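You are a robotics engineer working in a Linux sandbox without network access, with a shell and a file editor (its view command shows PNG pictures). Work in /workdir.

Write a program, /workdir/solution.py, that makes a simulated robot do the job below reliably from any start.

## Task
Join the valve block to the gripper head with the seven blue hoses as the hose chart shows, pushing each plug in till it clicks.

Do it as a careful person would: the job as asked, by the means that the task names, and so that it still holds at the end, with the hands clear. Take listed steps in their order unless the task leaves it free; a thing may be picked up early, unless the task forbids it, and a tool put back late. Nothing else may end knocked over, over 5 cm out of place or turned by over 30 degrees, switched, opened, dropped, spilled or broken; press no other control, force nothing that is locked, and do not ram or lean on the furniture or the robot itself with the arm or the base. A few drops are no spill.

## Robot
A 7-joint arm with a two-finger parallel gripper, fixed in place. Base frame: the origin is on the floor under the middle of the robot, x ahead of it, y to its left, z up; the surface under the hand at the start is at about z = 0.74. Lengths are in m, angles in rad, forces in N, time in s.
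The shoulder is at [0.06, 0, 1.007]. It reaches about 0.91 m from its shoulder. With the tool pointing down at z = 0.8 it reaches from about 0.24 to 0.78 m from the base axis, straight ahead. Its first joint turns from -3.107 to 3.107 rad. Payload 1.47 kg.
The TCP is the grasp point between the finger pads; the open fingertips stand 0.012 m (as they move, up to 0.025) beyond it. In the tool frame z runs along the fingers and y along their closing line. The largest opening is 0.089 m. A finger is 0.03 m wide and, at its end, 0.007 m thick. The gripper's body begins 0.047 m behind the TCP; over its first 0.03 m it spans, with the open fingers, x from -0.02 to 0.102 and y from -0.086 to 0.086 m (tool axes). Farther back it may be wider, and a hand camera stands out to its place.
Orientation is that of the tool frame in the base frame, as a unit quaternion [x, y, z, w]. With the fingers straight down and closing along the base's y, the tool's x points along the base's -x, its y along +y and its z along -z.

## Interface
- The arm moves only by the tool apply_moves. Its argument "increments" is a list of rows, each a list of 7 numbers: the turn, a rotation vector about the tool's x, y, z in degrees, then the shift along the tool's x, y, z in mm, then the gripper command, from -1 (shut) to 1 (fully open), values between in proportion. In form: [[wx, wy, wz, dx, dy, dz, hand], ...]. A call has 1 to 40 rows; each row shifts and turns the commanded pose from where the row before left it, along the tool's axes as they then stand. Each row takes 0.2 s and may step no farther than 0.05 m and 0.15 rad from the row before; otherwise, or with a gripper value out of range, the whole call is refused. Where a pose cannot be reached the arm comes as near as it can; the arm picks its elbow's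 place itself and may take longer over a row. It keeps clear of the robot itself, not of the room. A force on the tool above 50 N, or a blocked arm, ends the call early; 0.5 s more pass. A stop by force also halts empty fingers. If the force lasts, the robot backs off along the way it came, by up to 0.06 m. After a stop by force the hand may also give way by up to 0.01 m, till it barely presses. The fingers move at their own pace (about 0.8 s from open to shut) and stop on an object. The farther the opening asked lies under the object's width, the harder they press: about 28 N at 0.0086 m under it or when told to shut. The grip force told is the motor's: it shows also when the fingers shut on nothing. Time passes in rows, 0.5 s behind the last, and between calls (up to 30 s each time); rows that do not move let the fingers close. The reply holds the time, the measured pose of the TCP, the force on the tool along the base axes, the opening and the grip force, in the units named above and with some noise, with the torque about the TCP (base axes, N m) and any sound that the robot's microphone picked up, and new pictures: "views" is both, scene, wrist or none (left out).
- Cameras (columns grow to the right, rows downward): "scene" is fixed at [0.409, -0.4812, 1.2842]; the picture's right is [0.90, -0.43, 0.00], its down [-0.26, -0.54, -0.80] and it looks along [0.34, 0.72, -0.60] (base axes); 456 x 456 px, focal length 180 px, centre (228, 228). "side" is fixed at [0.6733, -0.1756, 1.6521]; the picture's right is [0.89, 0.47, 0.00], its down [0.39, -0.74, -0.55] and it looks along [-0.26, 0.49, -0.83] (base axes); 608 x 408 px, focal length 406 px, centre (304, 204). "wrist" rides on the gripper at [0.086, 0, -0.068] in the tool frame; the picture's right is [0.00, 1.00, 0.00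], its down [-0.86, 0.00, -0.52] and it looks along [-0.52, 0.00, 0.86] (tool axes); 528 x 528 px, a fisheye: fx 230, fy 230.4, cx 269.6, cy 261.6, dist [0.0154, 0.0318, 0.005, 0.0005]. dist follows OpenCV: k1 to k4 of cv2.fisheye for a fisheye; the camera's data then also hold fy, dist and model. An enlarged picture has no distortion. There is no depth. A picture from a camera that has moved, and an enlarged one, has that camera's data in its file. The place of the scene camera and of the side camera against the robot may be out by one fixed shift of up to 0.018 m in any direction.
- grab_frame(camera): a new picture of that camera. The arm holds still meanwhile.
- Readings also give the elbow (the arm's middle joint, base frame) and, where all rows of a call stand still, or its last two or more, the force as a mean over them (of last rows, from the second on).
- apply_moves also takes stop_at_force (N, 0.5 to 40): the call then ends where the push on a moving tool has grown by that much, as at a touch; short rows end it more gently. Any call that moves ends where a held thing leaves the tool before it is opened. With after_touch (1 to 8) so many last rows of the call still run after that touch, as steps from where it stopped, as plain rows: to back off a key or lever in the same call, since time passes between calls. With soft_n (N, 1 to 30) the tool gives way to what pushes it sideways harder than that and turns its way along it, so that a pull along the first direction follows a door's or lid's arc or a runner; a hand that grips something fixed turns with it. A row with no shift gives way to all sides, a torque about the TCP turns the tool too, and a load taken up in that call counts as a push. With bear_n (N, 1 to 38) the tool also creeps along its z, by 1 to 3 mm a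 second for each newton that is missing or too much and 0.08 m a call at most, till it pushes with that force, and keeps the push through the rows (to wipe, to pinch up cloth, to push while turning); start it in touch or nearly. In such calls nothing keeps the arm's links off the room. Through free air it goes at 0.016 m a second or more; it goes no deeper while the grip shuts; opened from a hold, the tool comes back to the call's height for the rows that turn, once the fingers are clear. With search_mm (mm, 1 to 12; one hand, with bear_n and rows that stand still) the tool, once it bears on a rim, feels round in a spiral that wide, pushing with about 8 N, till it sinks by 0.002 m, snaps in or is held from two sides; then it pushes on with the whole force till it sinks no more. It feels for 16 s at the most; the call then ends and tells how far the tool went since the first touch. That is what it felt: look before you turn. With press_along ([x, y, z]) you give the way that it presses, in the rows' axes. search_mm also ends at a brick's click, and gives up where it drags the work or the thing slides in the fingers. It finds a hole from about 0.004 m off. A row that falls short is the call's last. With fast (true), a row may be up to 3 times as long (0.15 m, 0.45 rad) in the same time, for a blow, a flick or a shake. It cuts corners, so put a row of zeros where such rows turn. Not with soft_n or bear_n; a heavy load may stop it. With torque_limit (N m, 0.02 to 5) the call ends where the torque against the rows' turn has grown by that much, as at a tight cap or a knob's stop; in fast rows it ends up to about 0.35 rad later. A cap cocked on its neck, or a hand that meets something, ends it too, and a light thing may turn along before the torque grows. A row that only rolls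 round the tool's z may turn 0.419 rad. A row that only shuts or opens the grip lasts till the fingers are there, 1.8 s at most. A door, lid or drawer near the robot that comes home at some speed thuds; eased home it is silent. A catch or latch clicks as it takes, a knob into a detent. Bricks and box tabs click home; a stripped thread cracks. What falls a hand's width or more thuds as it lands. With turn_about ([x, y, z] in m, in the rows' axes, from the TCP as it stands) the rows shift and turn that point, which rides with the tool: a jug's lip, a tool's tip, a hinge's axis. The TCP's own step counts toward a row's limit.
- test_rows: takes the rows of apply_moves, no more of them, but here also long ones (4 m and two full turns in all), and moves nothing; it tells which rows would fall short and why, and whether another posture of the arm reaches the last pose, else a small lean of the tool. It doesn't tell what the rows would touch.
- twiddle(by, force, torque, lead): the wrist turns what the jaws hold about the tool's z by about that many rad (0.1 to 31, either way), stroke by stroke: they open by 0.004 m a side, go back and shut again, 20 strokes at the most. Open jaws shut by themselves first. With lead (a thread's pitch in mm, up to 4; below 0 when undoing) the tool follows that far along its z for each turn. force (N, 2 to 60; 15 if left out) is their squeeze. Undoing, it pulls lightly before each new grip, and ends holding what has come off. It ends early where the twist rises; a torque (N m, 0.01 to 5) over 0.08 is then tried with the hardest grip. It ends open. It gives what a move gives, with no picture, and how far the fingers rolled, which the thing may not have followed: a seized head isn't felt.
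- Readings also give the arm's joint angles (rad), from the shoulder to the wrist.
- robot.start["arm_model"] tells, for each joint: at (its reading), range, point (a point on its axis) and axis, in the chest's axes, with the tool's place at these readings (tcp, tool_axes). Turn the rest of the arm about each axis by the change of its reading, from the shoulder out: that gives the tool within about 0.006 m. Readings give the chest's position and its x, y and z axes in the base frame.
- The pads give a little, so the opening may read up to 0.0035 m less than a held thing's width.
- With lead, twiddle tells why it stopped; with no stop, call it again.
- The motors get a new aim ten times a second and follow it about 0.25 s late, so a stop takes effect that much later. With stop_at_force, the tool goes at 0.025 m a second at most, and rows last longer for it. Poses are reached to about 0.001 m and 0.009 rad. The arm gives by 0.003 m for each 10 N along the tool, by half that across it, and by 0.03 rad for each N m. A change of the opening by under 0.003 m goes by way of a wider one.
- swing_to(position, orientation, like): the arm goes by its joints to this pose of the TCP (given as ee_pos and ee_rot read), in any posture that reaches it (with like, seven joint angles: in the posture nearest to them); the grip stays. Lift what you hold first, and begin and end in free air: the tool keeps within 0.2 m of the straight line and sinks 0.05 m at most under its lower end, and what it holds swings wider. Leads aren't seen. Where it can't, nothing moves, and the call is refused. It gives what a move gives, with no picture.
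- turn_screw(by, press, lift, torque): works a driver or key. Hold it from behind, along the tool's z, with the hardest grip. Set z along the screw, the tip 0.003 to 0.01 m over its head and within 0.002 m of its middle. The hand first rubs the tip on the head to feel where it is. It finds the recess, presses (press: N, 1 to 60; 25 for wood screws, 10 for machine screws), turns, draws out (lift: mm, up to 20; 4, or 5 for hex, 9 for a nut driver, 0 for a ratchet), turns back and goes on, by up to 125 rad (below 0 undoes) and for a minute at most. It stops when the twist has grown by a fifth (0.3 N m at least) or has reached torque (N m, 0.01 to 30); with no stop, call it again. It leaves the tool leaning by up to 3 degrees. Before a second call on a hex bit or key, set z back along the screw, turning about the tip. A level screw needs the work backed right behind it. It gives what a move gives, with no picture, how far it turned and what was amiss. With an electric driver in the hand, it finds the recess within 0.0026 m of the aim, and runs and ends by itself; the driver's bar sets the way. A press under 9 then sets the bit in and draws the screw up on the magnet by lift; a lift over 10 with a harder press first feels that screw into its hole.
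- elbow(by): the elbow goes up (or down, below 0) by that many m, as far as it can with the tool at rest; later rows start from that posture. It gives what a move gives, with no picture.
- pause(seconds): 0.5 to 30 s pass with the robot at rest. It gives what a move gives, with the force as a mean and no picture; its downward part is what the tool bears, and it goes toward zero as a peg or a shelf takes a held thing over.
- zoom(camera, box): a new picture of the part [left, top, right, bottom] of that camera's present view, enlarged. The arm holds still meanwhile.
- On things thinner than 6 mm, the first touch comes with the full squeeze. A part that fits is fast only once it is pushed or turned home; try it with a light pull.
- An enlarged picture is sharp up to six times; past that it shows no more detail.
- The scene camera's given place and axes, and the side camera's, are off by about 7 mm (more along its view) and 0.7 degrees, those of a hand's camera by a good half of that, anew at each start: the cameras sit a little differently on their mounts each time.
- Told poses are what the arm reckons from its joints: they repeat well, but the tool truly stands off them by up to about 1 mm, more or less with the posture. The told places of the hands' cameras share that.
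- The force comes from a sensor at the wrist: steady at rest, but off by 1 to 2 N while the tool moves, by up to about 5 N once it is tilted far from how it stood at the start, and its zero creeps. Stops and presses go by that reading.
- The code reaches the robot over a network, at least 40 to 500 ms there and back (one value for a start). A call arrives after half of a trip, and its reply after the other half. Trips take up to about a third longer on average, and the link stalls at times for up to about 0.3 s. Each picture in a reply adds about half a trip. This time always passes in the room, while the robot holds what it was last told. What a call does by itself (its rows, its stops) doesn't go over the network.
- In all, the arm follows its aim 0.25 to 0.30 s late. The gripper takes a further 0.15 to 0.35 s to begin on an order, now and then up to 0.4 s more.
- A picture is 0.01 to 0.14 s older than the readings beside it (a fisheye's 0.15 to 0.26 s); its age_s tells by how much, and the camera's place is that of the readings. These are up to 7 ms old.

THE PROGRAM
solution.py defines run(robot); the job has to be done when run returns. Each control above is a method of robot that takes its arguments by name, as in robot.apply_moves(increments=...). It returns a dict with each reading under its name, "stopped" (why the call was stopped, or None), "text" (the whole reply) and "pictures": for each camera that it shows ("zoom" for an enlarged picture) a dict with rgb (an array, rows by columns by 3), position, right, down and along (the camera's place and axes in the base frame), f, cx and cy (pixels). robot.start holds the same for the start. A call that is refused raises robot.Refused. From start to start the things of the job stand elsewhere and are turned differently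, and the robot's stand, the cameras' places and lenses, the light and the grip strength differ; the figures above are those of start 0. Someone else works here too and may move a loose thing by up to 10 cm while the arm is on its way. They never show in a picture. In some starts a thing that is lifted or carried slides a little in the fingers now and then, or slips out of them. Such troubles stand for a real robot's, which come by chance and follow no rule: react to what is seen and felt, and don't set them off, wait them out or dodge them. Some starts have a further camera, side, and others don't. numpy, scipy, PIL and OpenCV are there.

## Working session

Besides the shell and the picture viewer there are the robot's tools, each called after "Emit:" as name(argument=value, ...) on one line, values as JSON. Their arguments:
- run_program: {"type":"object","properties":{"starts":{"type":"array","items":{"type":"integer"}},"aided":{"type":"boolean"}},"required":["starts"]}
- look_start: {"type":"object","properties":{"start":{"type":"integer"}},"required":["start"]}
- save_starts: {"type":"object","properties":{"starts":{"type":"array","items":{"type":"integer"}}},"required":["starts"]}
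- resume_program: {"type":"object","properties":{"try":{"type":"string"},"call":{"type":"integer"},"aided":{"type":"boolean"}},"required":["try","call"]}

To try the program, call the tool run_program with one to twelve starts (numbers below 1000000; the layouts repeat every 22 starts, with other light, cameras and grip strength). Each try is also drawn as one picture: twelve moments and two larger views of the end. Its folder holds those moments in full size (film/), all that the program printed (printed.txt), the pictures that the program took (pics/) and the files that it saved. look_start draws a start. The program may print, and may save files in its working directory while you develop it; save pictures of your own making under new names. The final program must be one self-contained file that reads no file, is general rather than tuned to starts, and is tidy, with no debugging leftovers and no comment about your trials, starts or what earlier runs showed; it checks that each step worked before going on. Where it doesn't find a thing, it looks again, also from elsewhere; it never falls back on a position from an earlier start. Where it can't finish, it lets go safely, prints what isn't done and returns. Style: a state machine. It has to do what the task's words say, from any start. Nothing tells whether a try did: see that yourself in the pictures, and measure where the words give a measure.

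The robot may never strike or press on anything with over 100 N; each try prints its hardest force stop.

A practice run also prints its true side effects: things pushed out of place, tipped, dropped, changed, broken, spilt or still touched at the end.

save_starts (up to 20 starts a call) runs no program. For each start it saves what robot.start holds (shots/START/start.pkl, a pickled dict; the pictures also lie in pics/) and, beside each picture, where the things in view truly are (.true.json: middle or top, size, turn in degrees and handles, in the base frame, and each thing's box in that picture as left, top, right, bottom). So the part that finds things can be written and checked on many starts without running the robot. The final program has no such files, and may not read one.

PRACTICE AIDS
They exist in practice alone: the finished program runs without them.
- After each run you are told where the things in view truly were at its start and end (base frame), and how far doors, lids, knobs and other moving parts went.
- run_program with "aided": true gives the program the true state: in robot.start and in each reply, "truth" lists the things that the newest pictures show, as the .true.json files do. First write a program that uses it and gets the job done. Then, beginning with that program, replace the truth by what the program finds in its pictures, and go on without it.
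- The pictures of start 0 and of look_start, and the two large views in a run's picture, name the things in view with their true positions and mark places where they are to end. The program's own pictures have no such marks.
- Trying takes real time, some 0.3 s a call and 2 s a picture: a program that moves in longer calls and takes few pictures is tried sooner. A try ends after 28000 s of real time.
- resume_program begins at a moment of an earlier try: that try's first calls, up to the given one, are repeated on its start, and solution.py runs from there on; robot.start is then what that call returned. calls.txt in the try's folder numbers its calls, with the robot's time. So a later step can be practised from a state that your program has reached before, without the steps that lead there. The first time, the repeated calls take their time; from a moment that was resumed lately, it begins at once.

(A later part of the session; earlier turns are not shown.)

```bash
cd /workdir && cat src/p6_grips.py
```

```text
# --------------------------------------------------------------------------- planning grips

GRIP_ALONG = -0.011               # the pads' middle on the plug: they stay clear of the face
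# Along the plug: the pads' middle, and from where to where they bear; the radius there; a cost.
GRIP_PARTS = {"body": (GRIP_ALONG, -0.017, 0.002, PLUG_RADIUS, 0.0),
              "front": (0.011, -0.004, 0.005, PLUG_RADIUS, 0.3),
              "rear": (-0.022, -0.016, -0.007, PLUG_RADIUS, 0.3),
              "nipple": (0.0245, 0.01, 0.02, 0.003, 0.5)}
PLUG_BALLS = [(-0.016, 0.0055), (-0.011, 0.007), (-0.006, 0.007), (0.0, 0.007), (0.01, 0.003),
              (0.0145, 0.003), (0.019, 0.003)]


def wire_box(low, high):
    """Points along the edges of a box."""
    steps = np.linspace(0, 1, 6)
    cube = [p for p in itertools.product(steps, repeat=3) if sum(0 < v < 1 for v in p) <= 1]
    return np.array(low) + np.array(cube) * np.subtract(high, low)


@lru_cache(maxsize=None)
def hand_points(opening):
    """The hand's outer edges in the tool frame."""
    half = opening / 2
    finger = np.vstack([
        wire_box((-FINGER_HALF, half, -0.015), (FINGER_HALF, half + FINGER_THICK, FINGERTIP)),
        wire_box((-0.012, half, -0.02), (0.012, half + 0.013, 0.017)),
        wire_box((-0.014, half, -0.05), (0.014, half + 0.034, -0.022)),
        wire_box((-0.014, half, -0.06), (0.014, half + 0.052, -0.038))])
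    return np.vstack([finger, finger * [1, -1, 1],
                      wire_box((-0.022, -0.052, -0.17), (0.024, 0.052, -0.047)),
                      wire_box((0.024, -0.027, -0.11), (0.1, 0.027, -0.062)),
                      wire_box((-0.055, -0.04, -0.2), (0.0, 0.04, -0.078))])


@dataclass
class Grip:
    pose: Pose
    opening: float
    cost: float
    plug: Plug                    # as it will go along with the hand
    width: float = 0.0            # of what comes between the fingers


class Bench(Block):
    """The two blocks side by side, and the plugs that sit in them.  A port is (block, number)."""

    def __init__(self, valves, head):
        super().__init__((valves.centre + head.centre) / 2, yaw_of(valves.inward + head.inward))
        self.blocks = [valves, head]
        self.filled = set()
        self.edge = None              # how far out from the faces the table ends

    def plug_before(self, port, out=SEATED):
        block = self.blocks[port[0]]
        return Plug(block.ports()[port[1]] - out * block.inward, block.yaw, port=port)

    def right_of(self, port):
        return self.local(self.blocks[port[0]].ports()[port[1]])[0]

    def at_brink(self, plug, margin=0.0):
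        """Whether a small push along its hose would send the plug over the table's edge."""
        return max(self.local(plug.at(np.array([0.0, 0.07])))[:, 1] + [0.012, 0]) > self.edge - margin

    def under_hoses(self, point, ports, margin=0.0):
        """Whether the point lies where the hoses come down from these ports."""
        right, out, _ = self.local(point)
        return out < 0.16 + margin and any(abs(right - self.right_of(port)) < 0.045 + margin
                                           for port in ports)

    def clearance(self, pose, opening):
        """How far the hand stays from the blocks, the seated plugs and the chart."""
        points = pose.to_room(hand_points(opening))
        nearest = np.inf
        for side, block in enumerate(self.blocks):
            boxes = BLOCK_BOXES + HEAD_BOXES * side
            for number in [number for where, number in self.filled if where == side]:
                right = (number - PORTS // 2) * PORT_PITCH
                boxes = boxes + [((right - PLUG_RADIUS, 0, 0), (right + PLUG_RADIUS, 0.04, 0.055))]
            local, boxes = block.local(points)[:, None], np.array(boxes)
            outside = np.maximum(boxes[:, 0] - local, local - boxes[:, 1]).max(axis=2)
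            nearest = min(nearest, outside.min())
        return nearest

    def allows(self, pose, opening, margin=0.003):
        return (pose.spare_reach() > 0 and abs(pose.twist()) < MOST_TWIST
                and self.clearance(pose, opening) > margin)

    def seating(self, port, held, slack=0.0):
        """The hand's pose that seats a plug held so, or None.  With slack, the plug may meet the
        port a little askew and the fingers may come up to the face."""
        seated = self.plug_before(port)
        for pitch, spare, roll in itertools.product(np.unique(slack * np.array([0, 12, 24, 36])), (0.015, 0),
                                                    np.radians([0, 8, -8, 16, -16, 24, -24])):
            plug = replace(seated, pitch=pitch, centre=seated.centre - PLUG_TIP * pitch * UP)
            pose = carrying(held, plug, roll)
            if (pose.spare_reach() > spare - slack
                    and self.allows(pose.moved((0.0015 - 0.75 * slack) * seated.axis), RELEASE_OPENING, 0.001)):
                return pose
        return None


def carrying(held, plug, roll=0.0):
    """The hand's pose that puts a plug there, given the plug's pose in the tool frame."""
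    return Pose.placing(held.p, plug.centre, tool_axes(plug.yaw, plug.pitch, roll) @ held.axes.T)


def in_hand(pose, plug):
    """The plug's pose in the tool frame, turned about its own axis to suit the fingers."""
    axis = plug.axis @ pose.axes
    down = unit(UP - axis * axis[2])
    return Pose(pose.to_local(plug.centre), np.column_stack([axis, np.cross(down, axis), down]))


class Clutter:
    """What else lies on the table while one plug is handled, as balls (x, y, z, radius)."""

    def __init__(self, plugs, handled):
        others = [plug for plug in plugs if plug is not handled]
        lines = [plug.hose[:len(plug.hose) // 2 + 1 if plug.mate else None:2]
                 for plug in others if plug.mate is not handled]
        points = np.vstack(lines + [handled.hose[arc_lengths(handled.hose) > 0.35]])
        self.hoses = np.c_[points, np.full(len(points), HOSE_RADIUS)]
        alongs, radii = np.array(PLUG_BALLS).T
        self.plugs = np.vstack([np.zeros((0, 4))] + [np.c_[plug.at(alongs), radii] for plug in others])

    def shifted(self, shift):
        moved = copy.copy(self)
        moved.hoses, moved.plugs = self.hoses + np.r_[shift, 0], self.plugs + np.r_[shift, 0]
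        return moved


def under_fingers(balls, pose, opening):
    """For the balls under or between the fingers: how far the fingertips stay over them, and
    where they lie along and across the pads."""
    radii = balls[:, 3]
    tops = pose.to_local(balls[:, :3] + np.outer(radii, UP))
    gaps = (FINGERTIP - tops[:, 2]) / pose.axes[2, 2]
    meets = tops + gaps[:, None] * pose.axes[2]
    inside = ((abs(meets[:, 0]) < FINGER_HALF + radii + 0.001)
              & (abs(meets[:, 1]) < opening / 2 + FINGER_THICK + radii + 0.001))
    return gaps[inside], meets[inside, 1]


def hits(balls, pose, opening):
    return (under_fingers(balls, pose, opening)[0] < 0.002).any()


def room(balls, points):
    """How far the points keep from the balls, seen from above."""
    distances, nearest = cKDTree(balls[:, :2]).query(points[..., :2])
    return distances - balls[nearest, 3]


def over_table(pose, opening):
    return pose.to_room(hand_points(opening))[:, 2].min() - TABLE_Z


def plug_grips(bench, clutter, plug, part, tilts, flips=(False,)):
    """The ways to take the plug by that part."""
    grips = []
    middle, first, last, radius, extra = GRIP_PARTS[part]
    if plug.hidden or bench.local(plug.at(first))[1] > bench.edge:
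        return grips
    rolls = np.radians([0, 7, -7, 13, -13])
    for tilt, roll, flip, play in itertools.product(tilts, rolls, flips, (0.012, 0.006)):
        opening = round(2 * radius + play, 3)
        pitch = np.clip(plug.pitch, -0.4, 0.4) * (-1 if flip else 1)
        axes = tool_axes(plug.yaw + np.pi * flip, tilt + pitch, roll)
        pose = Pose.placing([0, 0, FINGERTIP - 0.006], plug.at(middle), axes)
        gaps, asides = under_fingers(clutter.hoses, pose, opening)
        lying = gaps > -0.01
        rise = max(0.0, 0.0013 - over_table(pose, opening), *(0.0004 - gaps[lying]))
        pose = pose.moved(rise * axes[:, 2] / axes[2, 2])
        depths = FINGERTIP - pose.to_local(plug.at(np.linspace(first, last, 11)))[:, 2]
        hold = np.clip(depths / 0.003, 0, 1).mean()
        if (hold > 0.18 and not hits(clutter.plugs, pose, opening)
                and bench.allows(pose, opening) and bench.allows(pose.moved(0.04 * UP), opening)):
            across = (abs(asides[~lying]) < opening / 2).any()
            cost = (extra + 2 * (1 - hold) + 10 * max(0.0, 0.28 - hold) + abs(tilt) + 2 * abs(roll)
                    + 0.2 * flip + 0.1 * (play < 0.01) + 0.5 * (pose.spare_reach() < 0.01)
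                    + 0.3 * lying.any() + 1.2 * (~lying).any() + 2.5 * across)
            grips.append(Grip(pose, opening, cost, plug, 2 * radius))
    return grips


def usual_hold(tilt):
    """A plug's pose in the tool frame when it is taken by its body with that tilt."""
    plug = Plug(np.zeros(3), 0.0)
    return in_hand(Pose.placing([0, 0, FINGERTIP - 0.004], plug.at(GRIP_ALONG), tool_axes(0, tilt)), plug)


def seating_tilts(bench, port):
    return [tilt for tilt in np.radians([7, 9, 12, 16, 20, 25, 30])
            if bench.seating(port, usual_hold(tilt))]


def seating_grips(bench, clutter, plug, port):
    """The ways to take the plug so that it can then be pushed into the port."""
    tilts = seating_tilts(bench, port)
    grips = plug_grips(bench, clutter, plug, "body", tilts) if abs(plug.pitch) < 0.4 else []
    # The tilt that the port itself demands is no fault of where the plug lies.
    return [replace(grip, cost=grip.cost - 4 * tilts[0] + 0.25) for grip in grips]


def shifting_grips(bench, clutter, plug):
    """The ways to take the plug only to lay it elsewhere."""
    return [grip for part in GRIP_PARTS for grip in plug_grips(
        bench, clutter, plug, part, np.radians([0, 10, -10, 20, -20]), (False, True))]


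def overhang(bench, plug):
    """How much of the plug's hose shows beyond the table's edge, and how much is out of sight."""
    lengths = arc_lengths(plug.hose)
    shown = lengths[np.argmax(bench.local(plug.hose)[:, 1] < bench.edge)]
    return shown, plug.hidden * np.clip(HOSE_LENGTH - lengths[-1], 0, 0.3)


def hose_grips(bench, clutter, plug):
    """The ways to take the plug's hose where it lies on the table."""
    grips = []
    shown, unseen = overhang(bench, plug)
    for distance in np.arange(shown + 0.021, min(shown + 0.26, arc_lengths(plug.hose)[-1] - 0.02), 0.01):
        near, middle, far = along_line(plug.hose, distance + np.array([-0.012, 0, 0.012]))
        yaw = yaw_of(near - far)
        ahead = at_height(middle + (distance + unseen - PLUG_TAIL) * heading(yaw), TABLE_Z + PLUG_RADIUS)
        for flip, opening in itertools.product((False, True), (0.017, 0.01)):
            pose = Pose.placing([0, 0, FINGERTIP], at_height((near + middle + far) / 3, TABLE_Z),
                                tool_axes(yaw + np.pi * flip))
            if (not hits(clutter.plugs, pose, opening)
                    and bench.allows(pose, opening) and bench.allows(pose.moved(0.04 * UP), opening)):
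                cost = (0.6 + 14 * (distance - shown) + 0.2 * flip + 0.3 * (opening < 0.015)
                        + 2.5 * hits(clutter.hoses, pose, opening))
                grips.append(Grip(pose, opening, cost, replace(plug, centre=ahead, yaw=yaw), 2 * HOSE_RADIUS))
    return grips


def rake_pose(bench, point, yaw, lean):
    """Shut fingers that lean away from the faces, with their lowest edge at the point."""
    axes = tool_axes(yaw, 0, lean * np.sign(np.cross(heading(yaw), bench.inward)[2]))
    return Pose.placing([0, -FINGER_THICK * np.sign(axes[2, 1]), FINGERTIP], point, axes)


def rakes(bench, clutter, plug):
    """The ways to set the shut fingers behind a hose that lies close along a block."""
    grips = []
    for distance in np.arange(0.02, min(0.3, arc_lengths(plug.hose)[-1] - 0.015), 0.01):
        stretch = bench.local(along_line(plug.hose, distance + np.linspace(-0.015, 0.015, 7)))
        right, out = stretch[3, 0], stretch[:, 1].min()
        if out > 0.065:
            break
        for behind, lean, side in itertools.product((0.006, 0.002, -0.003, -0.007),
                                                    np.radians([20, 30, 40]), (-1, 1)):
            yaw = bench.yaw + side * np.pi / 2
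            pose = rake_pose(bench, bench.spot(right, out - behind, TABLE_Z), yaw, lean)
            if (bench.allows(pose, 0, 0.002) and bench.allows(pose.moved(0.02 * UP), 0, 0.002)
                    and bench.allows(pose.moved(0.02 * UP - 0.06 * pose.axes[:, 2]), 0)
                    and not hits(clutter.plugs, pose, 0)):
                cost = (1.2 + 10 * distance + 0.5 * lean + 40 * (0.006 - behind) + 1.2 * (behind < 0)
                        + 0.1 * abs(pose.twist()))
                grips.append(Grip(pose, 0.0, cost, plug))
    return grips


def resting_place(bench, clutter, plug, held, twist, ports, shunned):
    """A place for a plug that is held so: near, free, easy to reach, natural for its hose, and
    not under the hoses of these ports."""
    right, out, _ = bench.local(plug.centre)
    span = min(0.2 + np.linalg.norm(held.p[:2]), 0.42)
    pivot = along_line(plug.hose, span - overhang(bench, plug)[1])
    costs, places = [], []
    for sideways, outward, turn in itertools.product(
            np.arange(-0.3, 0.301, 0.02), np.arange(0.08, bench.edge - 0.04, 0.01), (0.0, 0.35, -0.35)):
        centre = bench.spot(right + sideways, outward, TABLE_Z + PLUG_RADIUS)
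        place = replace(plug, centre=centre, yaw=yaw_of(centre - pivot) + turn, pitch=0.0)
        taut = plug.mate and math.dist(centre, plug.mate.at(-0.08)) > (0.43 if plug.mate.port else 0.55)
        if not taut and not bench.at_brink(place, 0.02) and abs(right + sideways) < 0.45:
            places.append(place)
            costs.append(3 * np.hypot(sideways, outward - out) + abs(turn)
                         + 6 * abs(math.dist(centre, pivot) - span - 0.015)
                         + 2 * bench.under_hoses(centre, ports, 0.02)
                         + sum(math.dist(centre[:2], old[:2]) < 0.03 for old in shunned))
    if not places:
        return None
    lines = np.array([place.at(np.linspace(0.02, -0.14, 17)) for place in places])
    beside_plugs = room(clutter.plugs, lines)
    free = np.minimum(beside_plugs[:, :7], room(clutter.hoses, lines[:, :7])).min(axis=1)
    costs = (costs + 70 * np.clip(0.035 - free, 0, None)
             + 40 * np.clip(0.025 - beside_plugs.min(axis=1), 0, None))
    for place in (places[k] for k in np.argsort(costs)[:600]):
        again = Pose.placing([0, 0, FINGERTIP], place.at(GRIP_ALONG), tool_axes(place.yaw, 0.15))
        pose = carrying(held, place)
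        if (again.spare_reach() > 0.025 and abs(again.twist()) < MOST_TWIST - 0.3
                and abs(pose.twist() - twist) < 2.8 and bench.local(pose.p)[1] < bench.edge - 0.02
                and bench.allows(pose, 0.024) and bench.allows(again, 0.026, 0.012)):
            return place
    return None
```

```bash
cd /workdir && cat src/p1_base.py
```

```text
"""Joins the valve block to the gripper head with seven hoses, as the hose chart shows.

Everything is found with the wrist camera.  One end of every hose goes into the valve
block, from the inner port outward; then the other ends go into the head, again from the
inner port outward, so that no plug has to be led round a hose that is already fast.
"""
import copy
import heapq
import itertools
import math
from dataclasses import dataclass, field, replace
from functools import cached_property, lru_cache

import cv2
import numpy as np
from scipy import ndimage
from scipy.optimize import least_squares, linear_sum_assignment
from scipy.spatial import ConvexHull, QhullError, cKDTree
from scipy.spatial.transform import Rotation

# The robot (m, rad).
UP = np.array([0.0, 0.0, 1.0])
SHOULDER = np.array([0.06, 0.0, 1.007])
WRIST_REACH = 0.636               # shoulder to wrist axis, nearly stretched
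WRIST_BACK, WRIST_ASIDE = 0.247, 0.076
CAMERA_AT = np.array([0.086, 0.0, -0.068])
FULL_OPENING = 0.089
FINGERTIP = 0.025                 # beyond the TCP, fingers nearly shut
FINGER_HALF = 0.015
FINGER_THICK = 0.007
RELEASE_OPENING = 0.021
MOST_TWIST = 2.7

# The parts (m).
TABLE_Z = 0.74
PORTS = 7
PORT_PITCH = 0.04
PORT_HEIGHT = 0.048
NUT_FLATS, NUT_BORE, NUT_MIDDLE = 0.0091, 0.0066, 0.0008
VALVES, HEAD = 0, 1
# Boxes (low, high) to the right of a block's middle port, out from its face and over the table.
BLOCK_BOXES = [((-0.15, -0.08, 0), (0.15, 0, 0.098)), ((-0.14, -0.08, 0), (0.14, -0.004, 0.11)),
               ((-0.14, -0.08, 0), (0.14, -0.025, 0.127)), ((-0.25, -0.4, 0), (0.25, -0.11, 0.35))]
HEAD_BOXES = [((-0.135, -0.08, 0), (-0.117, -0.002, 0.152)), ((0.117, -0.08, 0), (0.135, -0.002, 0.152))]
HOSE_RADIUS = 0.002
HOSE_LENGTH = 0.508
PLUG_RADIUS = 0.007
PLUG_TAIL, BODY_REAR, BODY_FRONT, PLUG_TIP = -0.0215, -0.0178, 0.0065, 0.0216
SEATED = 0.0075                   # from the port's mouth to the middle of a plug that is home

UNLIKELY = 12.0                   # costs are minus the logarithm of the odds


class Trouble(Exception):
    """A step did not work; the job goes on from a fresh look."""


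class GiveUp(Exception):
    """The job cannot be finished."""


# --------------------------------------------------------------------------- geometry

def unit(v):
    v = np.asarray(v, float)
    return v / max(np.linalg.norm(v), 1e-12)


def heading(yaw):
    return np.array([np.cos(yaw), np.sin(yaw), 0.0])


def yaw_of(v):
    return float(np.arctan2(v[1], v[0]))


def wrap(angle):
    return (angle + np.pi) % (2 * np.pi) - np.pi


def bearing(point):
    return yaw_of(point - SHOULDER)


def at_height(point, z):
    return np.array([point[0], point[1], z])


def turned(rotvec):
    return Rotation.from_rotvec(rotvec).as_matrix()


def tool_axes(yaw, tilt=0.0, roll=0.0):
    """The camera's side faces yaw; the fingers lean that way by tilt, and leftward by roll."""
    ahead = heading(yaw)
    x = ahead * np.cos(tilt) + UP * np.sin(tilt)
    z = ahead * np.sin(tilt) - UP * np.cos(tilt)
    return turned(ahead * roll) @ np.column_stack([x, np.cross(z, x), z])


@dataclass
class Pose:
    p: np.ndarray
    axes: np.ndarray

    @staticmethod
    def placing(local, point, axes):
        """The pose that brings a point of the tool frame to a point of the room."""
        return Pose(point - axes @ local, axes)

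    def moved(self, shift):
        return Pose(self.p + shift, self.axes)

    def to_room(self, local):
        return self.p + np.asarray(local) @ self.axes.T

    def to_local(self, points):
        return (np.asarray(points) - self.p) @ self.axes

    def spare_reach(self):
        """How much farther the arm could stretch."""
        z = self.axes[:, 2]
        flange = self.p - WRIST_BACK * z - SHOULDER
        along = flange @ z
        across = np.linalg.norm(flange - along * z) - WRIST_ASIDE
        return WRIST_REACH - np.hypot(along, across)

    def twist(self):
        """About how far the last joint stands from its middle."""
        return wrap(yaw_of(self.axes[:, 0]) - bearing(self.p))


@dataclass
class Grid:
    """A raster on a plane in the room."""
    corner: np.ndarray
    right: np.ndarray
    down: np.ndarray
    step: float
    shape: tuple

    @staticmethod
    def around(centre, right, down, width, height, step):
        cols, rows = int(round(width / step)) | 1, int(round(height / step)) | 1
        corner = centre - step * (cols // 2 * right + rows // 2 * down)
        return Grid(corner, right, down, step, (rows, cols))

    def points(self, cells=None):
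        if cells is None:
            cells = np.dstack(np.meshgrid(np.arange(self.shape[1]), np.arange(self.shape[0])))
        return self.corner + self.step * np.asarray(cells) @ np.array([self.right, self.down])

    def cells(self, points):
        return (np.asarray(points) - self.corner) @ np.array([self.right, self.down]).T / self.step

    def offsets(self):
        """Each cell's place to the right of and below the middle."""
        rows, cols = self.shape
        return np.meshgrid((np.arange(cols) - cols // 2) * self.step,
                           (np.arange(rows) - rows // 2) * self.step)


# --------------------------------------------------------------------------- pictures

class View:
    """A picture and its camera.  mount holds the camera's offset (3) and turn (3) from where
    the robot believes it to be; all wrist views share one such array."""

    def __init__(self, picture, mount):
        self.rgb = picture["rgb"]
        u, _, v = np.linalg.svd(np.column_stack([picture[k] for k in ("right", "down", "along")]))
        self.told = Pose(np.array(picture["position"], float), u @ v)
        self.focal = np.array([picture["f"], picture.get("fy", picture["f"])], float)
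        self.centre = np.array([picture["cx"], picture["cy"]], float) - 0.5
        self.bend = picture["dist"] if picture.get("model") == "fisheye" else None
        self.mount = mount

    @property
    def pose(self):
        return Pose(self.told.to_room(self.mount[:3]), self.told.axes @ turned(self.mount[3:]))

    @cached_property
    def smooth(self):
        return blur(self.rgb.astype(np.float32), 0.7)

    def pixels_of_local(self, c):
        if self.bend is None:
            scale = 1.0 / np.maximum(c[..., 2], 1e-6)
        else:
            off_axis = np.maximum(np.hypot(c[..., 0], c[..., 1]), 1e-9)
            angle = np.arctan2(off_axis, c[..., 2])
            scale = angle * np.polyval([*self.bend[::-1], 1.0], angle * angle) / off_axis
        return self.centre + self.focal * c[..., :2] * scale[..., None]

    def pixels(self, points):
        return self.pixels_of_local(self.pose.to_local(points))

    def slopes(self, pixels):
        """The lines of sight through the pixels, as right and down per unit of depth."""
        flat = (np.asarray(pixels, float) - self.centre) / self.focal
        if self.bend is None:
            return flat
        angles = np.linspace(0, 1.4, 141)
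        bent = angles * np.polyval([*self.bend[::-1], 1.0], angles * angles)
        radius = np.maximum(np.linalg.norm(flat, axis=-1, keepdims=True), 1e-9)
        return flat * np.tan(np.interp(radius, bent, angles)) / radius

    def margin(self, pixels):
        """How far inside the picture these pixels lie."""
        rows, cols = self.rgb.shape[:2]
        u, v = pixels[..., 0], pixels[..., 1]
        return np.minimum(np.minimum(u, cols - 1 - u), np.minimum(v, rows - 1 - v))

    def warp(self, grid):
        """The picture laid onto the grid, and each cell's margin."""
        uv = np.clip(self.pixels(grid.points()), -9999, 9999).astype(np.float32)
        image = cv2.remap(self.rgb, uv, None, cv2.INTER_LINEAR, borderMode=cv2.BORDER_REPLICATE)
        return image.astype(np.float32), self.margin(uv)


def along_sight(eye, points, z):
    """Where the lines of sight through the points reach the height z."""
    points = np.asarray(points, float)
    return eye + (points - eye) * ((z - eye[2]) / (points[..., 2] - eye[2]))[..., None]


def mosaic(views, grid):
    """Several pictures blended on the grid, and which cells they show."""
    total = np.zeros(grid.shape + (3,), np.float32)
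    weights = np.zeros(grid.shape, np.float32)
    coarse = np.mgrid[0:grid.shape[1]:16, 0:grid.shape[0]:16].reshape(2, -1).T
    for view in views:
        inside = coarse[view.margin(view.pixels(grid.points(coarse))) > 0]
        if not len(inside):
            continue
        low = np.maximum(inside.min(axis=0) - 16, 0)
        part = np.s_[low[1]:inside[:, 1].max() + 16, low[0]:inside[:, 0].max() + 16]
        image, margin = view.warp(replace(grid, corner=grid.points(low), shape=weights[part].shape))
        shared = (margin > 0) & (weights[part] > 0)
        if shared.sum() > 500:
            so_far = total[part][shared][::7] / weights[part][shared][::7, None]
            image *= np.median((so_far + 5) / (image[shared][::7] + 5), axis=0)
        weight = np.square(np.square(np.clip(margin / 100, 0, None)))
        total[part] += image * weight[..., None]
        weights[part] += weight
    return total / np.maximum(weights, 1e-30)[..., None], weights > 1e-12


def blur(image, sigma):
    return cv2.GaussianBlur(image, (0, 0), sigma)


def sample(image, cells):
    cells = np.asarray(cells)
    return ndimage.map_coordinates(image, [cells[..., 1], cells[..., 0]], order=1, mode="nearest")


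def standing_out(image, radius):
    """What is higher than its surroundings and narrower than twice the radius (cells)."""
    size = 2 * int(radius) + 1
    return cv2.morphologyEx(image, cv2.MORPH_TOPHAT, np.ones((size, size), np.uint8))


def blueness(image):
    image = image.astype(np.float32)
    return (image[..., 2] - image[..., 0]) / (image[..., 2] + image[..., 0] + 30)


def peak(score):
    """The highest place (column, row), to a fraction of a cell, and its value."""
    row, col = np.unravel_index(np.argmax(score), score.shape)
    place = np.array([col, row], float)
    for k, (line, i) in enumerate(((score[row], col), (score[:, col], row))):
        if 0 < i < len(line) - 1:
            place[k] += 0.5 * (line[i + 1] - line[i - 1]) / max(
                2 * line[i] - line[i - 1] - line[i + 1], 1e-9)
    return place, float(score[row, col])


# --------------------------------------------------------------------------- the arm

class Arm:
    """Moves by poses of the base frame, and takes the wrist camera's pictures."""

    def __init__(self, robot):
        self.robot = robot
        self.mount = np.zeros(6)
        self.hand = 1.0
        self.clicked = False
        self.note(robot.start)
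        self.first_view = View(robot.start["pictures"]["wrist"], self.mount)
        told = self.first_view.told
        self.camera = Pose(self.pose.to_local(told.p), self.pose.axes.T @ told.axes)

    def note(self, reply):
        self.pose = Pose(np.array(reply["ee_pos"], float),
                         Rotation.from_quat(reply["ee_rot"]).as_matrix())
        self.width = reply["width"]
        self.force = np.array(reply.get("mean force", reply["contact_force"]), float)
        self.reply = reply
        self.clicked |= any(word in str(reply.get("heard", "")) for word in ("snap", "click"))
        log('   .', reply['t'], self.pose.p, 'F', self.force, 'w', self.width, np.round(reply['joint angles'], 1), reply.get('heard', ''), reply.get('the tool went since the first touch', ''), (reply['stopped'] or '')[:70])  #DBG
        return reply

    def set_opening(self, opening):
        """The opening that the next rows ask for."""
        self.hand = float(np.clip(2 * opening / FULL_OPENING - 1, -1, 1))

    def still_rows(self, count):
        return [[0.0] * 6 + [self.hand] for _ in range(count)]

    def rows(self, poses, step, turn):
        rows, here = [], self.pose
        for pose in poses:
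            rotvec = Rotation.from_matrix(here.axes.T @ pose.axes).as_rotvec()
            shift = pose.p - here.p
            count = int(max(np.linalg.norm(shift) / step, np.linalg.norm(rotvec) / turn)) + 1
            for k in range(count):
                axes = here.axes @ turned(rotvec * k / count)
                row = np.r_[np.degrees(rotvec), 1000 * shift @ axes] / count
                rows.append(row.tolist() + [self.hand])
            here = pose
        return rows

    def move(self, *poses, step=0.045, turn=0.14, settle=0, **options):
        """Goes through the poses on straight lines; tells whether nothing stopped it."""
        rows = self.rows(poses, step, turn) + self.still_rows(settle)
        for first in range(0, len(rows), 40):
            reply = self.robot.apply_moves(increments=rows[first:first + 40], **options)
            if self.note(reply)["stopped"]:
                return False
        return True

    def press(self, push, rows, **options):
        """Goes through the rows while bearing on what is ahead with this force (a vector)."""
        self.note(self.robot.apply_moves(increments=rows, bear_n=float(np.linalg.norm(push)),
                                         press_along=(unit(push) @ self.pose.axes).tolist(), **options))

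    def swing(self, pose):
        """Goes there through free air, ending with the elbow up."""
        like = [bearing(pose.p), 0.0, 0.0, 1.8, 0.0, 1.0, -float(pose.twist())]
        try:
            self.note(self.robot.swing_to(
                position=pose.p.tolist(), like=like,
                orientation=Rotation.from_matrix(pose.axes).as_quat().tolist()))
        except self.robot.Refused:
            log('swing refused', __import__('sys').exc_info()[1])  #DBG
            self.move(*turning_path(self.pose, pose))

    def elbow_aside(self):
        return abs(self.reply["joint angles"][2]) > 0.25

    def grip(self, opening):
        self.set_opening(opening)
        self.rest()

    def rest(self, rows=1):
        self.note(self.robot.apply_moves(increments=self.still_rows(rows)))

    def picture(self):
        return View(self.robot.grab_frame(camera="wrist")["pictures"]["wrist"], self.mount)

    def zoom(self, points):
        """An enlarged picture that holds the points, as far as the camera sees them."""
        lens = self.first_view
        local = self.camera.to_local(self.pose.to_local(np.reshape(points, (-1, 3))))
        local = (local - self.mount[:3]) @ turned(self.mount[3:])
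        flat = np.clip(local[:, :2] / np.maximum(local[:, 2:], 1e-3), -2.2, 2.2)
        low, high = flat.min(0), flat.max(0)
        # The enlargement spans the box's undistorted corners: find the box that gives this span.
        wanted = np.r_[low, high]
        rough = lens.pixels_of_local(np.c_[flat, np.ones(len(flat))])
        rough = np.r_[rough.min(0), rough.max(0)]

        def miss(box):
            corners = lens.slopes(box[[[0, 1], [2, 1], [0, 3], [2, 3]]])
            return np.r_[np.r_[corners.min(0), corners.max(0)] - wanted, 2e-4 * (box - rough)]

        sides = least_squares(miss, rough, max_nfev=15).x
        size = lens.rgb.shape[0]
        start = np.clip(np.floor(sides[:2]), 0, size - 24)
        end = np.clip(np.ceil(sides[2:]) + 1, start + 24, size)
        reply = self.robot.zoom(camera="wrist", box=[int(v) for v in (*start, *end)])
        return View(reply["pictures"]["zoom"], self.mount)


def turning_path(start, end, least=1):
    """Poses from start to end that keep the last joint off its stops."""
    swept = end.twist() - start.twist() + wrap(bearing(end.p) - bearing(start.p))
    lean = Rotation.from_matrix(start.axes.T @ turned(-swept * UP) @ end.axes).as_rotvec()
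    count = max(int(abs(swept) / 1.2) + 1, least)
    return [Pose(start.p + (end.p - start.p) * k,
                 turned(k * swept * UP) @ start.axes @ turned(k * lean))
            for k in np.arange(1, count + 1) / count]


def patch(centre, right, down, half_width, half_height):
    """The corners of a rectangle."""
    return np.array([centre + a * half_width * right + b * half_height * down
                     for a in (-1, 1) for b in (-1, 1)])
```

```bash
cd /workdir && for s in 993 994 997 999; do echo == $s; grep -n -B9 "TROUBLE" runs/027_start$s/log.txt | grep -v DUMP | cut -c1-190; done
```

```text
== 993
740- 1073 hover fit 0.7886 [ 0.0001 -0.0004  0.0024] [0.9904 7.0179]
741- 1074    . 701.9000 [ 0.2649 -0.2964  0.8284] F [0.14 0.07 0.09] w 0.0360 [-0.8 -0.2 -0.2  2.7 -0.2  0.5  0.9]   
742- 1077    . 704.2000 [ 0.3195 -0.3018  0.8131] F [ 0.5 -0.2  0.2] w 0.0360 [-0.7  0.  -0.1  2.6 -0.2  0.5  1. ]   
743- 1078 two views 0.7932 [-0.     -0.0005  0.0007] [ 0.2502 -0.4407] 0.7787
745- 1078 grip -0.0165 0.0200 [6.5593 0.    ] 0.0013
746- 1079    . 706.6000 [ 0.3196 -0.3018  0.813 ] F [ 0.49 -0.29  0.01] w 0.0200 [-0.7  0.  -0.1  2.6 -0.2  0.5  1. ]   
747- 1080    . 707.5000 [ 0.3201 -0.3029  0.7857] F [0.  0.  0.2] w 0.0200 [-0.7  0.1 -0.1  2.6 -0.2  0.4  1. ]   
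748- 1081    . 709.3000 [ 0.3208 -0.3021  0.771 ] F [0.1 0.2 0.1] w 0.0200 [-0.7  0.1 -0.1  2.6 -0.2  0.4  1. ]   stopped in row 1: the force on the tool changed by as much as was aske
749: 1081 TROUBLE the fingers did not get round the plug 
--
771- 1103 hover fit 0.7949 [ 0.0001 -0.0005  0.0027] [1.013  7.9252]
772- 1104    . 727.6000 [ 0.2657 -0.2966  0.8283] F [-0.17  0.14  0.11] w 0.0360 [-0.8 -0.2 -0.2  2.7 -0.2  0.5  0.9]   
773- 1106    . 729.2000 [ 0.3213 -0.3019  0.813 ] F [ 0.5 -0.1  0.2] w 0.0360 [-0.7  0.  -0.1  2.6 -0.2  0.5  1. ]   
774- 1106 two views 0.7841 [-0.0001 -0.0006  0.0007] [ 0.2694 -0.8873] 0.7780
776- 1107 grip -0.0165 0.0200 [6.1127 0.    ] 0.0013
777- 1108    . 731.2000 [ 0.3212 -0.3017  0.813 ] F [ 0.08 -0.03  0.2 ] w 0.0200 [-0.7  0.  -0.1  2.6 -0.2  0.5  1. ]   
778- 1108    . 732.1000 [ 0.3201 -0.3034  0.7858] F [ 0.3 -0.1 -0.2] w 0.0200 [-0.7  0.1 -0.1  2.6 -0.2  0.4  1. ]   
779- 1110    . 733.9000 [ 0.3201 -0.302   0.7707] F [0.5 0.2 0.8] w 0.0200 [-0.7  0.1 -0.1  2.6 -0.2  0.4  1. ]   stopped in row 1: the force on the tool changed by as much as was aske
780: 1110 TROUBLE the fingers did not get round the plug 
--
800- 1125 STATE shift_by_plug
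801- 1127    . 748.5000 [ 0.3167 -0.3251  0.8685] F [0.6 0.2 0.1] w 0.0360 [-0.6 -0.  -0.3  2.4 -0.   0.8  0.8]   
802- 1129    . 750.1000 [ 0.3179 -0.3258  0.8115] F [ 0.74 -0.19 -0.02] w 0.0360 [-0.6  0.1 -0.3  2.4  0.1  0.6  0.7]   
803- 1130 hover fit 0.7939 [ 0.0003 -0.0011  0.0004] [ 0.9647 -1.5223]
805- 1130 grip 0.1000 0.0200 [0. 0.] 0.0013
806- 1131    . 752.4000 [ 0.318  -0.326   0.8117] F [ 0.61 -0.12  0.1 ] w 0.0200 [-0.6  0.1 -0.3  2.4  0.1  0.6  0.7]   
807- 1132    . 753.6000 [ 0.3199 -0.3048  0.7842] F [ 0.6  0.1 -0.1] w 0.0200 [-0.6  0.1 -0.3  2.5  0.1  0.5  0.8]   
808- 1134    . 755.2000 [ 0.3203 -0.3051  0.7708] F [0.6 0.3 0.3] w 0.0200 [-0.6  0.2 -0.2  2.5  0.1  0.5  0.7]   stopped in row 1: the force on the tool changed by as much as was aske
809: 1134 TROUBLE the fingers did not get round the plug 
== 994
784- 1161    . 681.1000 [ 0.1646 -0.5565  0.7686] F [ 0.6 -1.4  2.3] w 0.0200 [-1.4  0.6 -0.   1.9 -0.2  0.6  1.3]   
785- 1165    . 682.3000 [ 0.1638 -0.5561  0.7681] F [ 0.66 -1.1   1.99] w 0.0140 [-1.4  0.6 -0.   1.9 -0.2  0.6  1.3]   
786- 1165 STATE carry
787- 1169    . 683.1000 [ 0.1754 -0.547   0.7777] F [ 0.5 -2.   0.4] w 0.0140 [-1.3  0.5 -0.   1.9 -0.2  0.6  1.3]   
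788- 1169 lead 0.0000 8 0.8440
789- 1194    . 688.8000 [ 0.1512 -0.6789  0.8087] F [ 0.  -0.4 -0.5] w 0.0140 [-1.7  0.8  0.3  1.4 -0.4  0.8 -0.4]   
790- 1194 STATE insert
791- 1196 in hand 0.8682 0.0140 [-0.0038 -0.0004 -0.0011] [-1.0693 -5.074 ]
793: 1196 TROUBLE the plug cannot be pushed home as it is held 
--
904- 1391    . 789.9000 [ 0.1765 -0.7506  0.8083] F [-11.04  13.03   1.29] w 0.0140 [-1.4  1.   0.1  1.2 -0.5  0.6 -0.3]   
905- 1391 pressed give False [4.0174 0.6322 1.8505] F [-17.0168  -1.4458  -1.29  ]
906- 1393    . 791.8000 [ 0.1765 -0.7505  0.8082] F [-10.45  12.01   0.9 ] w 0.0140 [-1.4  1.   0.1  1.2 -0.5  0.6 -0.3]   
907- 1393 pressed rock0.00 False [3.9906 0.5369 1.9295] F [-15.8791  -1.1392  -0.9   ]
908- 1395    . 793.8000 [ 0.1765 -0.7505  0.8082] F [-11.34  12.88   1.18] w 0.0140 [-1.4  1.   0.1  1.2 -0.5  0.6 -0.3]   
909- 1395 pressed give False [3.9469 0.5613 1.9505] F [-17.1236  -1.1278  -1.18  ]
910- 1398    . 795.0000 [ 0.177  -0.7494  0.8094] F [-5.87 -0.07 -2.24] w 0.0140 [-1.4  0.9  0.1  1.2 -0.5  0.6 -0.3]   
911- 1398 pressed ease False [ 3.9474 -0.5918  0.4492] F [-4.1107  4.1909  2.24  ]
912- 1402    . 796.6000 [ 0.1716 -0.736   0.8126] F [0.5 1.6 2. ] w 0.0000 [-1.4  0.9  0.1  1.4 -0.5  0.5 -0.3]   stopped in row 6: the held thing left the tool; the commanded pose is 
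913: 1402 TROUBLE the plug is not between the fingers 
== 997
611-  797    . 524.4000 [ 0.4754 -0.3882  0.7684] F [0.3 0.  0.5] w 0.0260 [-1.   0.6  0.3  1.9 -0.4  0.6  1.1]   
612-  798    . 525.6000 [ 0.4755 -0.3883  0.7685] F [0.34 0.04 0.61] w 0.0140 [-1.   0.6  0.3  1.9 -0.4  0.6  1.1]   
613-  798 STATE carry
614-  800    . 526.5000 [ 0.4749 -0.3735  0.7775] F [-0.2 -0.1  0.1] w 0.0140 [-1.   0.5  0.3  1.9 -0.4  0.6  1.2]   
615-  800 lead 0.0000 8 0.8445
616-  813    . 531.2000 [ 0.4878 -0.2152  0.8102] F [ 0.5 -0.2  0.5] w 0.0140 [-1.3  0.3  0.8  2.3 -0.3  0.5 -0.3]   
617-  813 STATE insert
618-  816 in hand 0.6514 0.0140 [-0.0024  0.0004 -0.0016] [-1.3833  5.088 ]
620:  816 TROUBLE the plug cannot be pushed home as it is held 
--
929- 1231 STATE shift_by_plug
930- 1235    . 799.1000 [ 0.5478 -0.4883  0.8704] F [ 0.7  0.3 -0.1] w 0.0360 [-0.9  0.9  0.2  0.9 -0.2  1.3 -2.5]   
931- 1236    . 801.4000 [ 0.5495 -0.4886  0.8103] F [ 0.54  0.07 -0.1 ] w 0.0360 [-0.9  1.   0.2  1.  -0.2  1.2 -2.5]   
932- 1237 hover fit 0.8882 [-0.0015  0.0013  0.0005] [ 0.2559 -1.1911]
934- 1237 grip 0.0000 0.0260 [0. 0.] 0.0013
935- 1238    . 803.3000 [ 0.5495 -0.4886  0.8103] F [0.35 0.36 0.16] w 0.0260 [-0.9  1.   0.2  1.  -0.2  1.2 -2.5]   
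936- 1239    . 805.4000 [ 0.5427 -0.4835  0.8019] F [-0.2  1.2 -0.5] w 0.0260 [-0.9  0.9  0.1  1.2 -0.1  1.  -1.9]   stopped in row 8: the force on the tool passed its limit at 60 N (the 
937- 1240    . 806.5000 [ 0.5421 -0.4836  0.8038] F [0.3 0.1 0.4] w 0.0260 [-0.9  0.9  0.1  1.2 -0.1  1.  -1.8]   stopped in row 2: the force on the tool changed by as much as was aske
938: 1240 TROUBLE the fingers did not get round the plug 
--
959- 1254 STATE shift_by_plug
960- 1258    . 821.1000 [ 0.5512 -0.5104  0.8711] F [ 0.  -0.2  0.1] w 0.0360 [-0.9  0.9  0.1  0.9  0.1  1.2  0.5]   
961- 1259    . 823.3000 [ 0.5505 -0.51    0.8125] F [ 0.13 -0.38 -0.02] w 0.0360 [-0.9  1.   0.1  1.   0.   1.1  0.5]   
962- 1261 hover fit 0.7516 [-0.0007 -0.0008 -0.0006] [ 0.3288 -0.2139]
964- 1261 grip 0.0000 0.0260 [0. 0.] 0.0013
965- 1262    . 825.5000 [ 0.5506 -0.5101  0.8125] F [ 0.02 -0.21  0.31] w 0.0260 [-0.9  1.   0.1  1.   0.   1.1  0.5]   
966- 1263    . 826.3000 [ 0.5462 -0.4935  0.7868] F [-0.1 -0.5  0.5] w 0.0260 [-0.8  1.   0.1  1.  -0.1  1.1  0.5]   
967- 1264    . 827.9000 [ 0.5483 -0.4868  0.7651] F [-0.5  0.3  2.4] w 0.0256 [-0.8  1.   0.1  1.1 -0.1  1.1  0.6]   
968: 1264 TROUBLE the fingers did not get round the plug 
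== 999
593-  904    . 563.4000 [0.2394 0.2758 0.8277] F [ 0.64 -0.2  -0.23] w 0.0355 [ 0.4 -0.2  0.6  2.6  0.2  0.8  2. ]   
594-  906    . 564.9000 [0.2888 0.297  0.8137] F [ 1.   0.3 -0.2] w 0.0355 [0.3 0.  0.5 2.5 0.1 0.7 2. ]   
595-  906 two views 0.7292 [-0.     -0.0001 -0.0003] [ 0.3492 -0.0877] 0.7153
597-  907 grip 0.5660 0.0260 [-0.087  7.   ] 0.0013
598-  908    . 567.0000 [0.2884 0.2973 0.8144] F [ 1.17  0.07 -0.49] w 0.0256 [0.3 0.  0.5 2.5 0.1 0.7 2. ]   
599-  908    . 568.0000 [0.2881 0.2982 0.7863] F [ 1.  -0.1 -0.5] w 0.0256 [ 0.3  0.1  0.5  2.5 -0.   0.7  2.1]   
600-  910    . 569.4000 [0.289  0.2971 0.7681] F [ 1.2  0.1 -0.4] w 0.0256 [ 0.4  0.2  0.5  2.5 -0.1  0.6  2.1]   
601-  916    . 571.4000 [0.2916 0.2998 0.7771] F [-0.47 -1.83  9.42] w 0.0032 [ 0.4  0.2  0.5  2.5 -0.   0.6  2.1]   
602:  916 TROUBLE the plug is not between the fingers 
```

```bash
cd /workdir && sed -n 858,985p runs/027_start994/log.txt | grep -v DUMP | cut -c1-200
```

```text
 1308 plugs 13 1 [(0.99, 0.81)]
 1309   HOSE 7 E len 0.514 cost 0.7 sure 31.7 alone 19.7
 1309   HOSE 6 (0.292 0.212  -80) len 0.510 cost 0.1 sure 33.0 alone 27.0
 1309   HOSE 5 D len 0.518 cost 0.5 sure 41.9 alone 29.9
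 1309   HOSE 4 F len 0.509 cost 0.7 sure 31.7 alone 19.7
 1309   HOSE 3 B len 0.514 cost 0.4 sure 32.0 alone 12.9
 1309   HOSE 2 A len 0.516 cost 0.5 sure 32.0 alone 12.9
 1309   HOSE 1 C len 0.521 cost 0.8 sure 44.3 alone 32.3
 1309 STATE choose
 1309 WANT G [0.2919 0.2116 0.007 ] 33.0435
 1309 STATE take
 1312    . 751.9000 [ 0.0442 -0.6081  0.8697] F [-0.1 -0.2  0.4] w 0.0360 [-1.4  0.4 -0.1  1.8 -0.2  0.7  0.8]   
 1313    . 754.1000 [ 0.0427 -0.6086  0.8142] F [ 0.12 -0.07 -0.12] w 0.0360 [-1.4  0.5 -0.1  1.9 -0.2  0.5  0.8]   
 1314 hover fit 0.8536 [ 0.0009 -0.     -0.0003] [0.6418 1.469 ]
 1314 grip 0.7034 0.0260 [16. -0.] 0.0013
 1315    . 755.4000 [ 0.0417 -0.6083  0.8131] F [-0.08  0.18  0.3 ] w 0.0260 [-1.4  0.5 -0.1  1.9 -0.2  0.5  0.8]   
 1316    . 756.4000 [ 0.044  -0.6083  0.7879] F [ 0.3 -0.2  0.1] w 0.0260 [-1.4  0.6 -0.2  1.9 -0.2  0.5  0.8]   
 1317    . 758.0000 [ 0.044  -0.6074  0.7697] F [-0.4  0.   0.1] w 0.0260 [-1.4  0.6 -0.2  1.9 -0.2  0.4  0.8]   
 1318    . 759.2000 [ 0.0441 -0.6081  0.7698] F [ 0.02  0.04 -0.01] w 0.0140 [-1.4  0.6 -0.2  1.9 -0.2  0.4  0.8]   
 1318 STATE carry
 1321    . 760.0000 [ 0.0515 -0.5963  0.7791] F [-0.1 -0.6 -0.2] w 0.0140 [-1.4  0.6 -0.2  1.9 -0.2  0.4  0.8]   
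 1321 lead 0.0000 8 0.8438
 1338    . 764.5000 [ 0.1259 -0.6984  0.8085] F [ 0.1 -0.1 -0.1] w 0.0140 [-1.5  0.7  0.   1.7 -0.5  0.3 -0.3]   
 1338 STATE insert
 1339 in hand 0.8225 0.0140 [-0.0009 -0.0002  0.0002] [ 0.0335 -0.3859]
 1344    . 765.9000 [ 0.1529 -0.7263  0.8095] F [-0.1 -0.4  0.2] w 0.0140 [-1.5  0.8  0.1  1.5 -0.5  0.4 -0.3]   
 1347    . 766.7000 [ 0.1583 -0.732   0.8083] F [-0.4  0.1 -0.1] w 0.0140 [-1.5  0.8  0.1  1.4 -0.5  0.4 -0.3]   
 1359    . 770.3000 [ 0.1709 -0.7455  0.8079] F [-3.56  5.03  0.97] w 0.0140 [-1.5  0.9  0.1  1.3 -0.5  0.6 -0.3]  [0.004, -0.0047, -0.0006] stopped in row 3: it sank and bears again, or is held from 
 1359 pressed search False [-2.9237  0.7644  1.8748] F [-6.0717 -1.0532 -0.97  ]
 1363    . 772.1000 [ 0.1708 -0.7468  0.8063] F [-6.24 13.9   4.45] w 0.0140 [-1.4  0.9  0.1  1.2 -0.5  0.6 -0.3]   
 1363 pressed rock0.00 False [-2.5052  1.7001  3.8177] F [-14.2288  -5.4488  -4.45  ]
 1365    . 774.2000 [ 0.1711 -0.7468  0.8064] F [-8.59 15.1   3.87] w 0.0140 [-1.4  0.9  0.1  1.2 -0.5  0.6 -0.3]   
 1365 pressed give False [-2.3892  1.5771  3.7506] F [-16.7409  -4.6413  -3.87  ]
 1371    . 777.2000 [ 0.1718 -0.7472  0.8063] F [-8.13 14.48  3.34] w 0.0140 [-1.4  0.9  0.1  1.2 -0.5  0.6 -0.3]   
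 1371 pressed rock0.08 False [-1.5502  1.3821  3.7999] F [-15.9774  -4.5264  -3.34  ]
 1373    . 779.2000 [ 0.172  -0.7472  0.8064] F [-9.15 13.87  2.56] w 0.0140 [-1.4  0.9  0.1  1.2 -0.5  0.6 -0.3]   
 1373 pressed give False [-1.4626  1.2873  3.7196] F [-16.27    -3.3745  -2.56  ]
 1376    . 781.2000 [ 0.1722 -0.7472  0.8065] F [-9.99 13.24  1.41] w 0.0140 [-1.4  0.9  0.1  1.2 -0.5  0.6 -0.3]   
 1376 pressed give False [-1.4351  1.1947  3.6815] F [-16.4208  -2.3354  -1.41  ]
 1386    . 785.9000 [ 0.1763 -0.7505  0.8082] F [-8.71 12.9   2.92] w 0.0140 [-1.4  1.   0.1  1.2 -0.5  0.6 -0.3]   
 1386 pressed rock0.15 False [3.9575 0.5856 1.8902] F [-15.2738  -2.9975  -2.92  ]
 1388    . 787.9000 [ 0.1764 -0.7505  0.8082] F [-9.65 14.21  2.43] w 0.0140 [-1.4  1.   0.1  1.2 -0.5  0.6 -0.3]   
 1388 pressed give False [3.9741 0.5613 1.9099] F [-16.8642  -3.2627  -2.43  ]
 1391    . 789.9000 [ 0.1765 -0.7506  0.8083] F [-11.04  13.03   1.29] w 0.0140 [-1.4  1.   0.1  1.2 -0.5  0.6 -0.3]   
 1391 pressed give False [4.0174 0.6322 1.8505] F [-17.0168  -1.4458  -1.29  ]
 1393    . 791.8000 [ 0.1765 -0.7505  0.8082] F [-10.45  12.01   0.9 ] w 0.0140 [-1.4  1.   0.1  1.2 -0.5  0.6 -0.3]   
 1393 pressed rock0.00 False [3.9906 0.5369 1.9295] F [-15.8791  -1.1392  -0.9   ]
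 1395    . 793.8000 [ 0.1765 -0.7505  0.8082] F [-11.34  12.88   1.18] w 0.0140 [-1.4  1.   0.1  1.2 -0.5  0.6 -0.3]   
 1395 pressed give False [3.9469 0.5613 1.9505] F [-17.1236  -1.1278  -1.18  ]
 1398    . 795.0000 [ 0.177  -0.7494  0.8094] F [-5.87 -0.07 -2.24] w 0.0140 [-1.4  0.9  0.1  1.2 -0.5  0.6 -0.3]   
 1398 pressed ease False [ 3.9474 -0.5918  0.4492] F [-4.1107  4.1909  2.24  ]
 1402    . 796.6000 [ 0.1716 -0.736   0.8126] F [0.5 1.6 2. ] w 0.0000 [-1.4  0.9  0.1  1.4 -0.5  0.5 -0.3]   stopped in row 6: the held thing left the tool; the commanded pose is 
 1402 TROUBLE the plug is not between the fingers 
 1402 STATE recover
 1403    . 797.6000 [ 0.1673 -0.7322  0.8324] F [-0.1 -0.4  0.5] w 0.0000 [-1.5  0.8  0.1  1.4 -0.5  0.5 -0.3]   
 1403 STATE look
 1404    . 799.2000 [ 0.1677 -0.732   0.8678] F [ 0.1 -0.1  0.2] w 0.0000 [-1.5  0.8  0.1  1.4 -0.4  0.6 -0.4]   
 1407    . 802.6000 [ 0.172  -0.4633  1.1644] F [ 0.  -0.6  0. ] w 0.0000 [-1.6 -0.2  0.2  1.7  0.2  1.4 -0.7]   
 1407    . 803.5000 [ 0.1721 -0.4632  1.1641] F [-0.03 -0.48 -0.06] w 0.0000 [-1.6 -0.2  0.2  1.7  0.2  1.4 -0.7]   
 1407 CHECKPOINT t 803.5000
 1418 plugs 14 0 []
 1418   HOSE 7 E len 0.513 cost 0.4 sure 9.6 alone 6.1
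 1418   HOSE 6 G len 0.520 cost 0.8 sure 9.6 alone 6.1
 1418   HOSE 5 D len 0.516 cost 0.3 sure 20.5 alone 16.9
 1418   HOSE 4 F len 0.509 cost 0.0 sure 35.2 alone 29.2
 1418   HOSE 3 B len 0.514 cost 0.2 sure 26.2 alone 19.1
 1418   HOSE 2 A len 0.513 cost 0.3 sure 26.2 alone 19.1
 1418   HOSE 1 C len 0.524 cost 1.1 sure 40.7 alone 34.6
 1418 STATE choose
 1418 STATE take_in_port
 1421    . 808.4000 [ 0.1544 -0.7434  0.8738] F [-0.3 -0.3  1. ] w 0.0208 [-1.6  1.   0.2  0.9  0.   1.  -0.7]   
 1422    . 809.8000 [ 0.1555 -0.7401  0.8338] F [ 0.09 -0.53 -0.59] w 0.0208 [-1.6  1.   0.2  1.   0.   0.9 -0.7]   
 1422 grip 0.0000 0.0210 [16.  0.] 0.0400
 1422    . 810.6000 [ 0.1556 -0.74    0.8336] F [-0.08 -0.3  -0.22] w 0.0208 [-1.6  1.   0.2  1.   0.   0.9 -0.7]   
 1423    . 811.6000 [ 0.1655 -0.7523  0.8258] F [-0.2  0.1 -0.2] w 0.0208 [-1.6  1.1  0.2  0.8  0.   1.  -0.7]   
 1424    . 812.9000 [ 0.1646 -0.7513  0.8091] F [-0.2 -0.4  0. ] w 0.0208 [-1.6  1.1  0.2  0.9  0.   1.  -0.7]   
 1426    . 814.4000 [ 0.1648 -0.7515  0.8086] F [ 0.21  0.56 -0.17] w 0.0140 [-1.6  1.1  0.2  0.9  0.   1.  -0.7]   
 1437    . 819.0000 [ 0.168  -0.755   0.8091] F [-4.68  7.65  0.69] w 0.0136 [-1.5  1.3  0.2  0.5  0.   1.2 -0.7] snap [0.0031, -0.0031, 0.0005] stopped in row 3: it sank and bears again, or is held f
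 1437 pressed search True [ 1.2921 -0.3364  0.3377] F [-8.7138 -2.1199 -0.69  ]
 1438    . 819.9000 [ 0.168  -0.7551  0.8092] F [-2.1  5.7  1.1] w 0.0136 [-1.5  1.3  0.2  0.4  0.   1.2 -0.7]   
 1438 pressed rock0.00 True [ 1.3022 -0.3012  0.2821] F [-5.5096 -2.5581 -1.1   ]
 1439    . 820.7000 [ 0.1681 -0.755   0.8092] F [-3.2  4.8  0.8] w 0.0136 [-1.5  1.3  0.2  0.4  0.   1.2 -0.7]   
 1439 pressed give True [ 1.2795 -0.3824  0.3009] F [-5.6543 -1.1442 -0.8   ]
 1440    . 821.9000 [ 0.1681 -0.7549  0.8092] F [-2.54  1.52 -0.02] w 0.0136 [-1.5  1.3  0.2  0.5  0.   1.2 -0.7]   
 1440 pressed ease True [ 1.2285 -0.3752  0.288 ] F [-2.8725  0.7147  0.02  ]
 1442    . 823.1000 [ 0.1681 -0.7546  0.809 ] F [ 0.24 -5.8   0.08] w 0.0136 [-1.5  1.2  0.2  0.6  0.   1.1 -0.7]   
 1442 pressed pull True [ 1.1473 -0.4582  0.3921] F [ 4.262   3.9412 -0.08  ]
 1442 STATE release
 1444    . 824.8000 [ 0.1681 -0.7547  0.8091] F [-0.06 -0.36  0.03] w 0.0208 [-1.5  1.2  0.2  0.6  0.   1.1 -0.7]   
 1445    . 826.0000 [ 0.1587 -0.7438  0.8373] F [ 0.1 -0.3 -0.5] w 0.0208 [-1.6  1.1  0.2  0.8  0.   1.1 -0.7]   
 1445 STATE look
 1446    . 827.6000 [ 0.1579 -0.7325  0.8692] F [-0.1 -0.4 -0.3] w 0.0208 [-1.6  1.   0.2  0.9  0.   1.1 -0.7]   
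 1448    . 831.2000 [ 0.2003 -0.3786  1.1627] F [ 0.   0.  -0.1] w 0.0208 [-1.6 -0.4  0.2  1.9  0.2  1.4 -0.6]   
 1449    . 832.8000 [ 0.2003 -0.3787  1.1627] F [-0.16 -0.14 -0.06] w 0.0208 [-1.6 -0.4  0.2  1.9  0.2  1.4 -0.6]   
 1449 CHECKPOINT t 832.8000
 1459 plugs 14 0 []
 1459   HOSE 7 E len 0.513 cost 0.3 sure 13.5 alone 6.8
 1459   HOSE 6 G len 0.519 cost 0.7 sure 13.5 alone 6.8
 1459   HOSE 5 D len 0.515 cost 0.3 sure 34.5 alone 27.4
 1459   HOSE 4 F len 0.509 cost 0.0 sure 36.7 alone 30.7
 1459   HOSE 3 B len 0.514 cost 0.8 sure 25.3 alone 18.2
 1459   HOSE 2 A len 0.513 cost 0.1 sure 25.3 alone 18.2
 1459   HOSE 1 C len 0.522 cost 0.9 sure 40.6 alone 34.3
 1459 STATE choose
 1459 STATE finish
```

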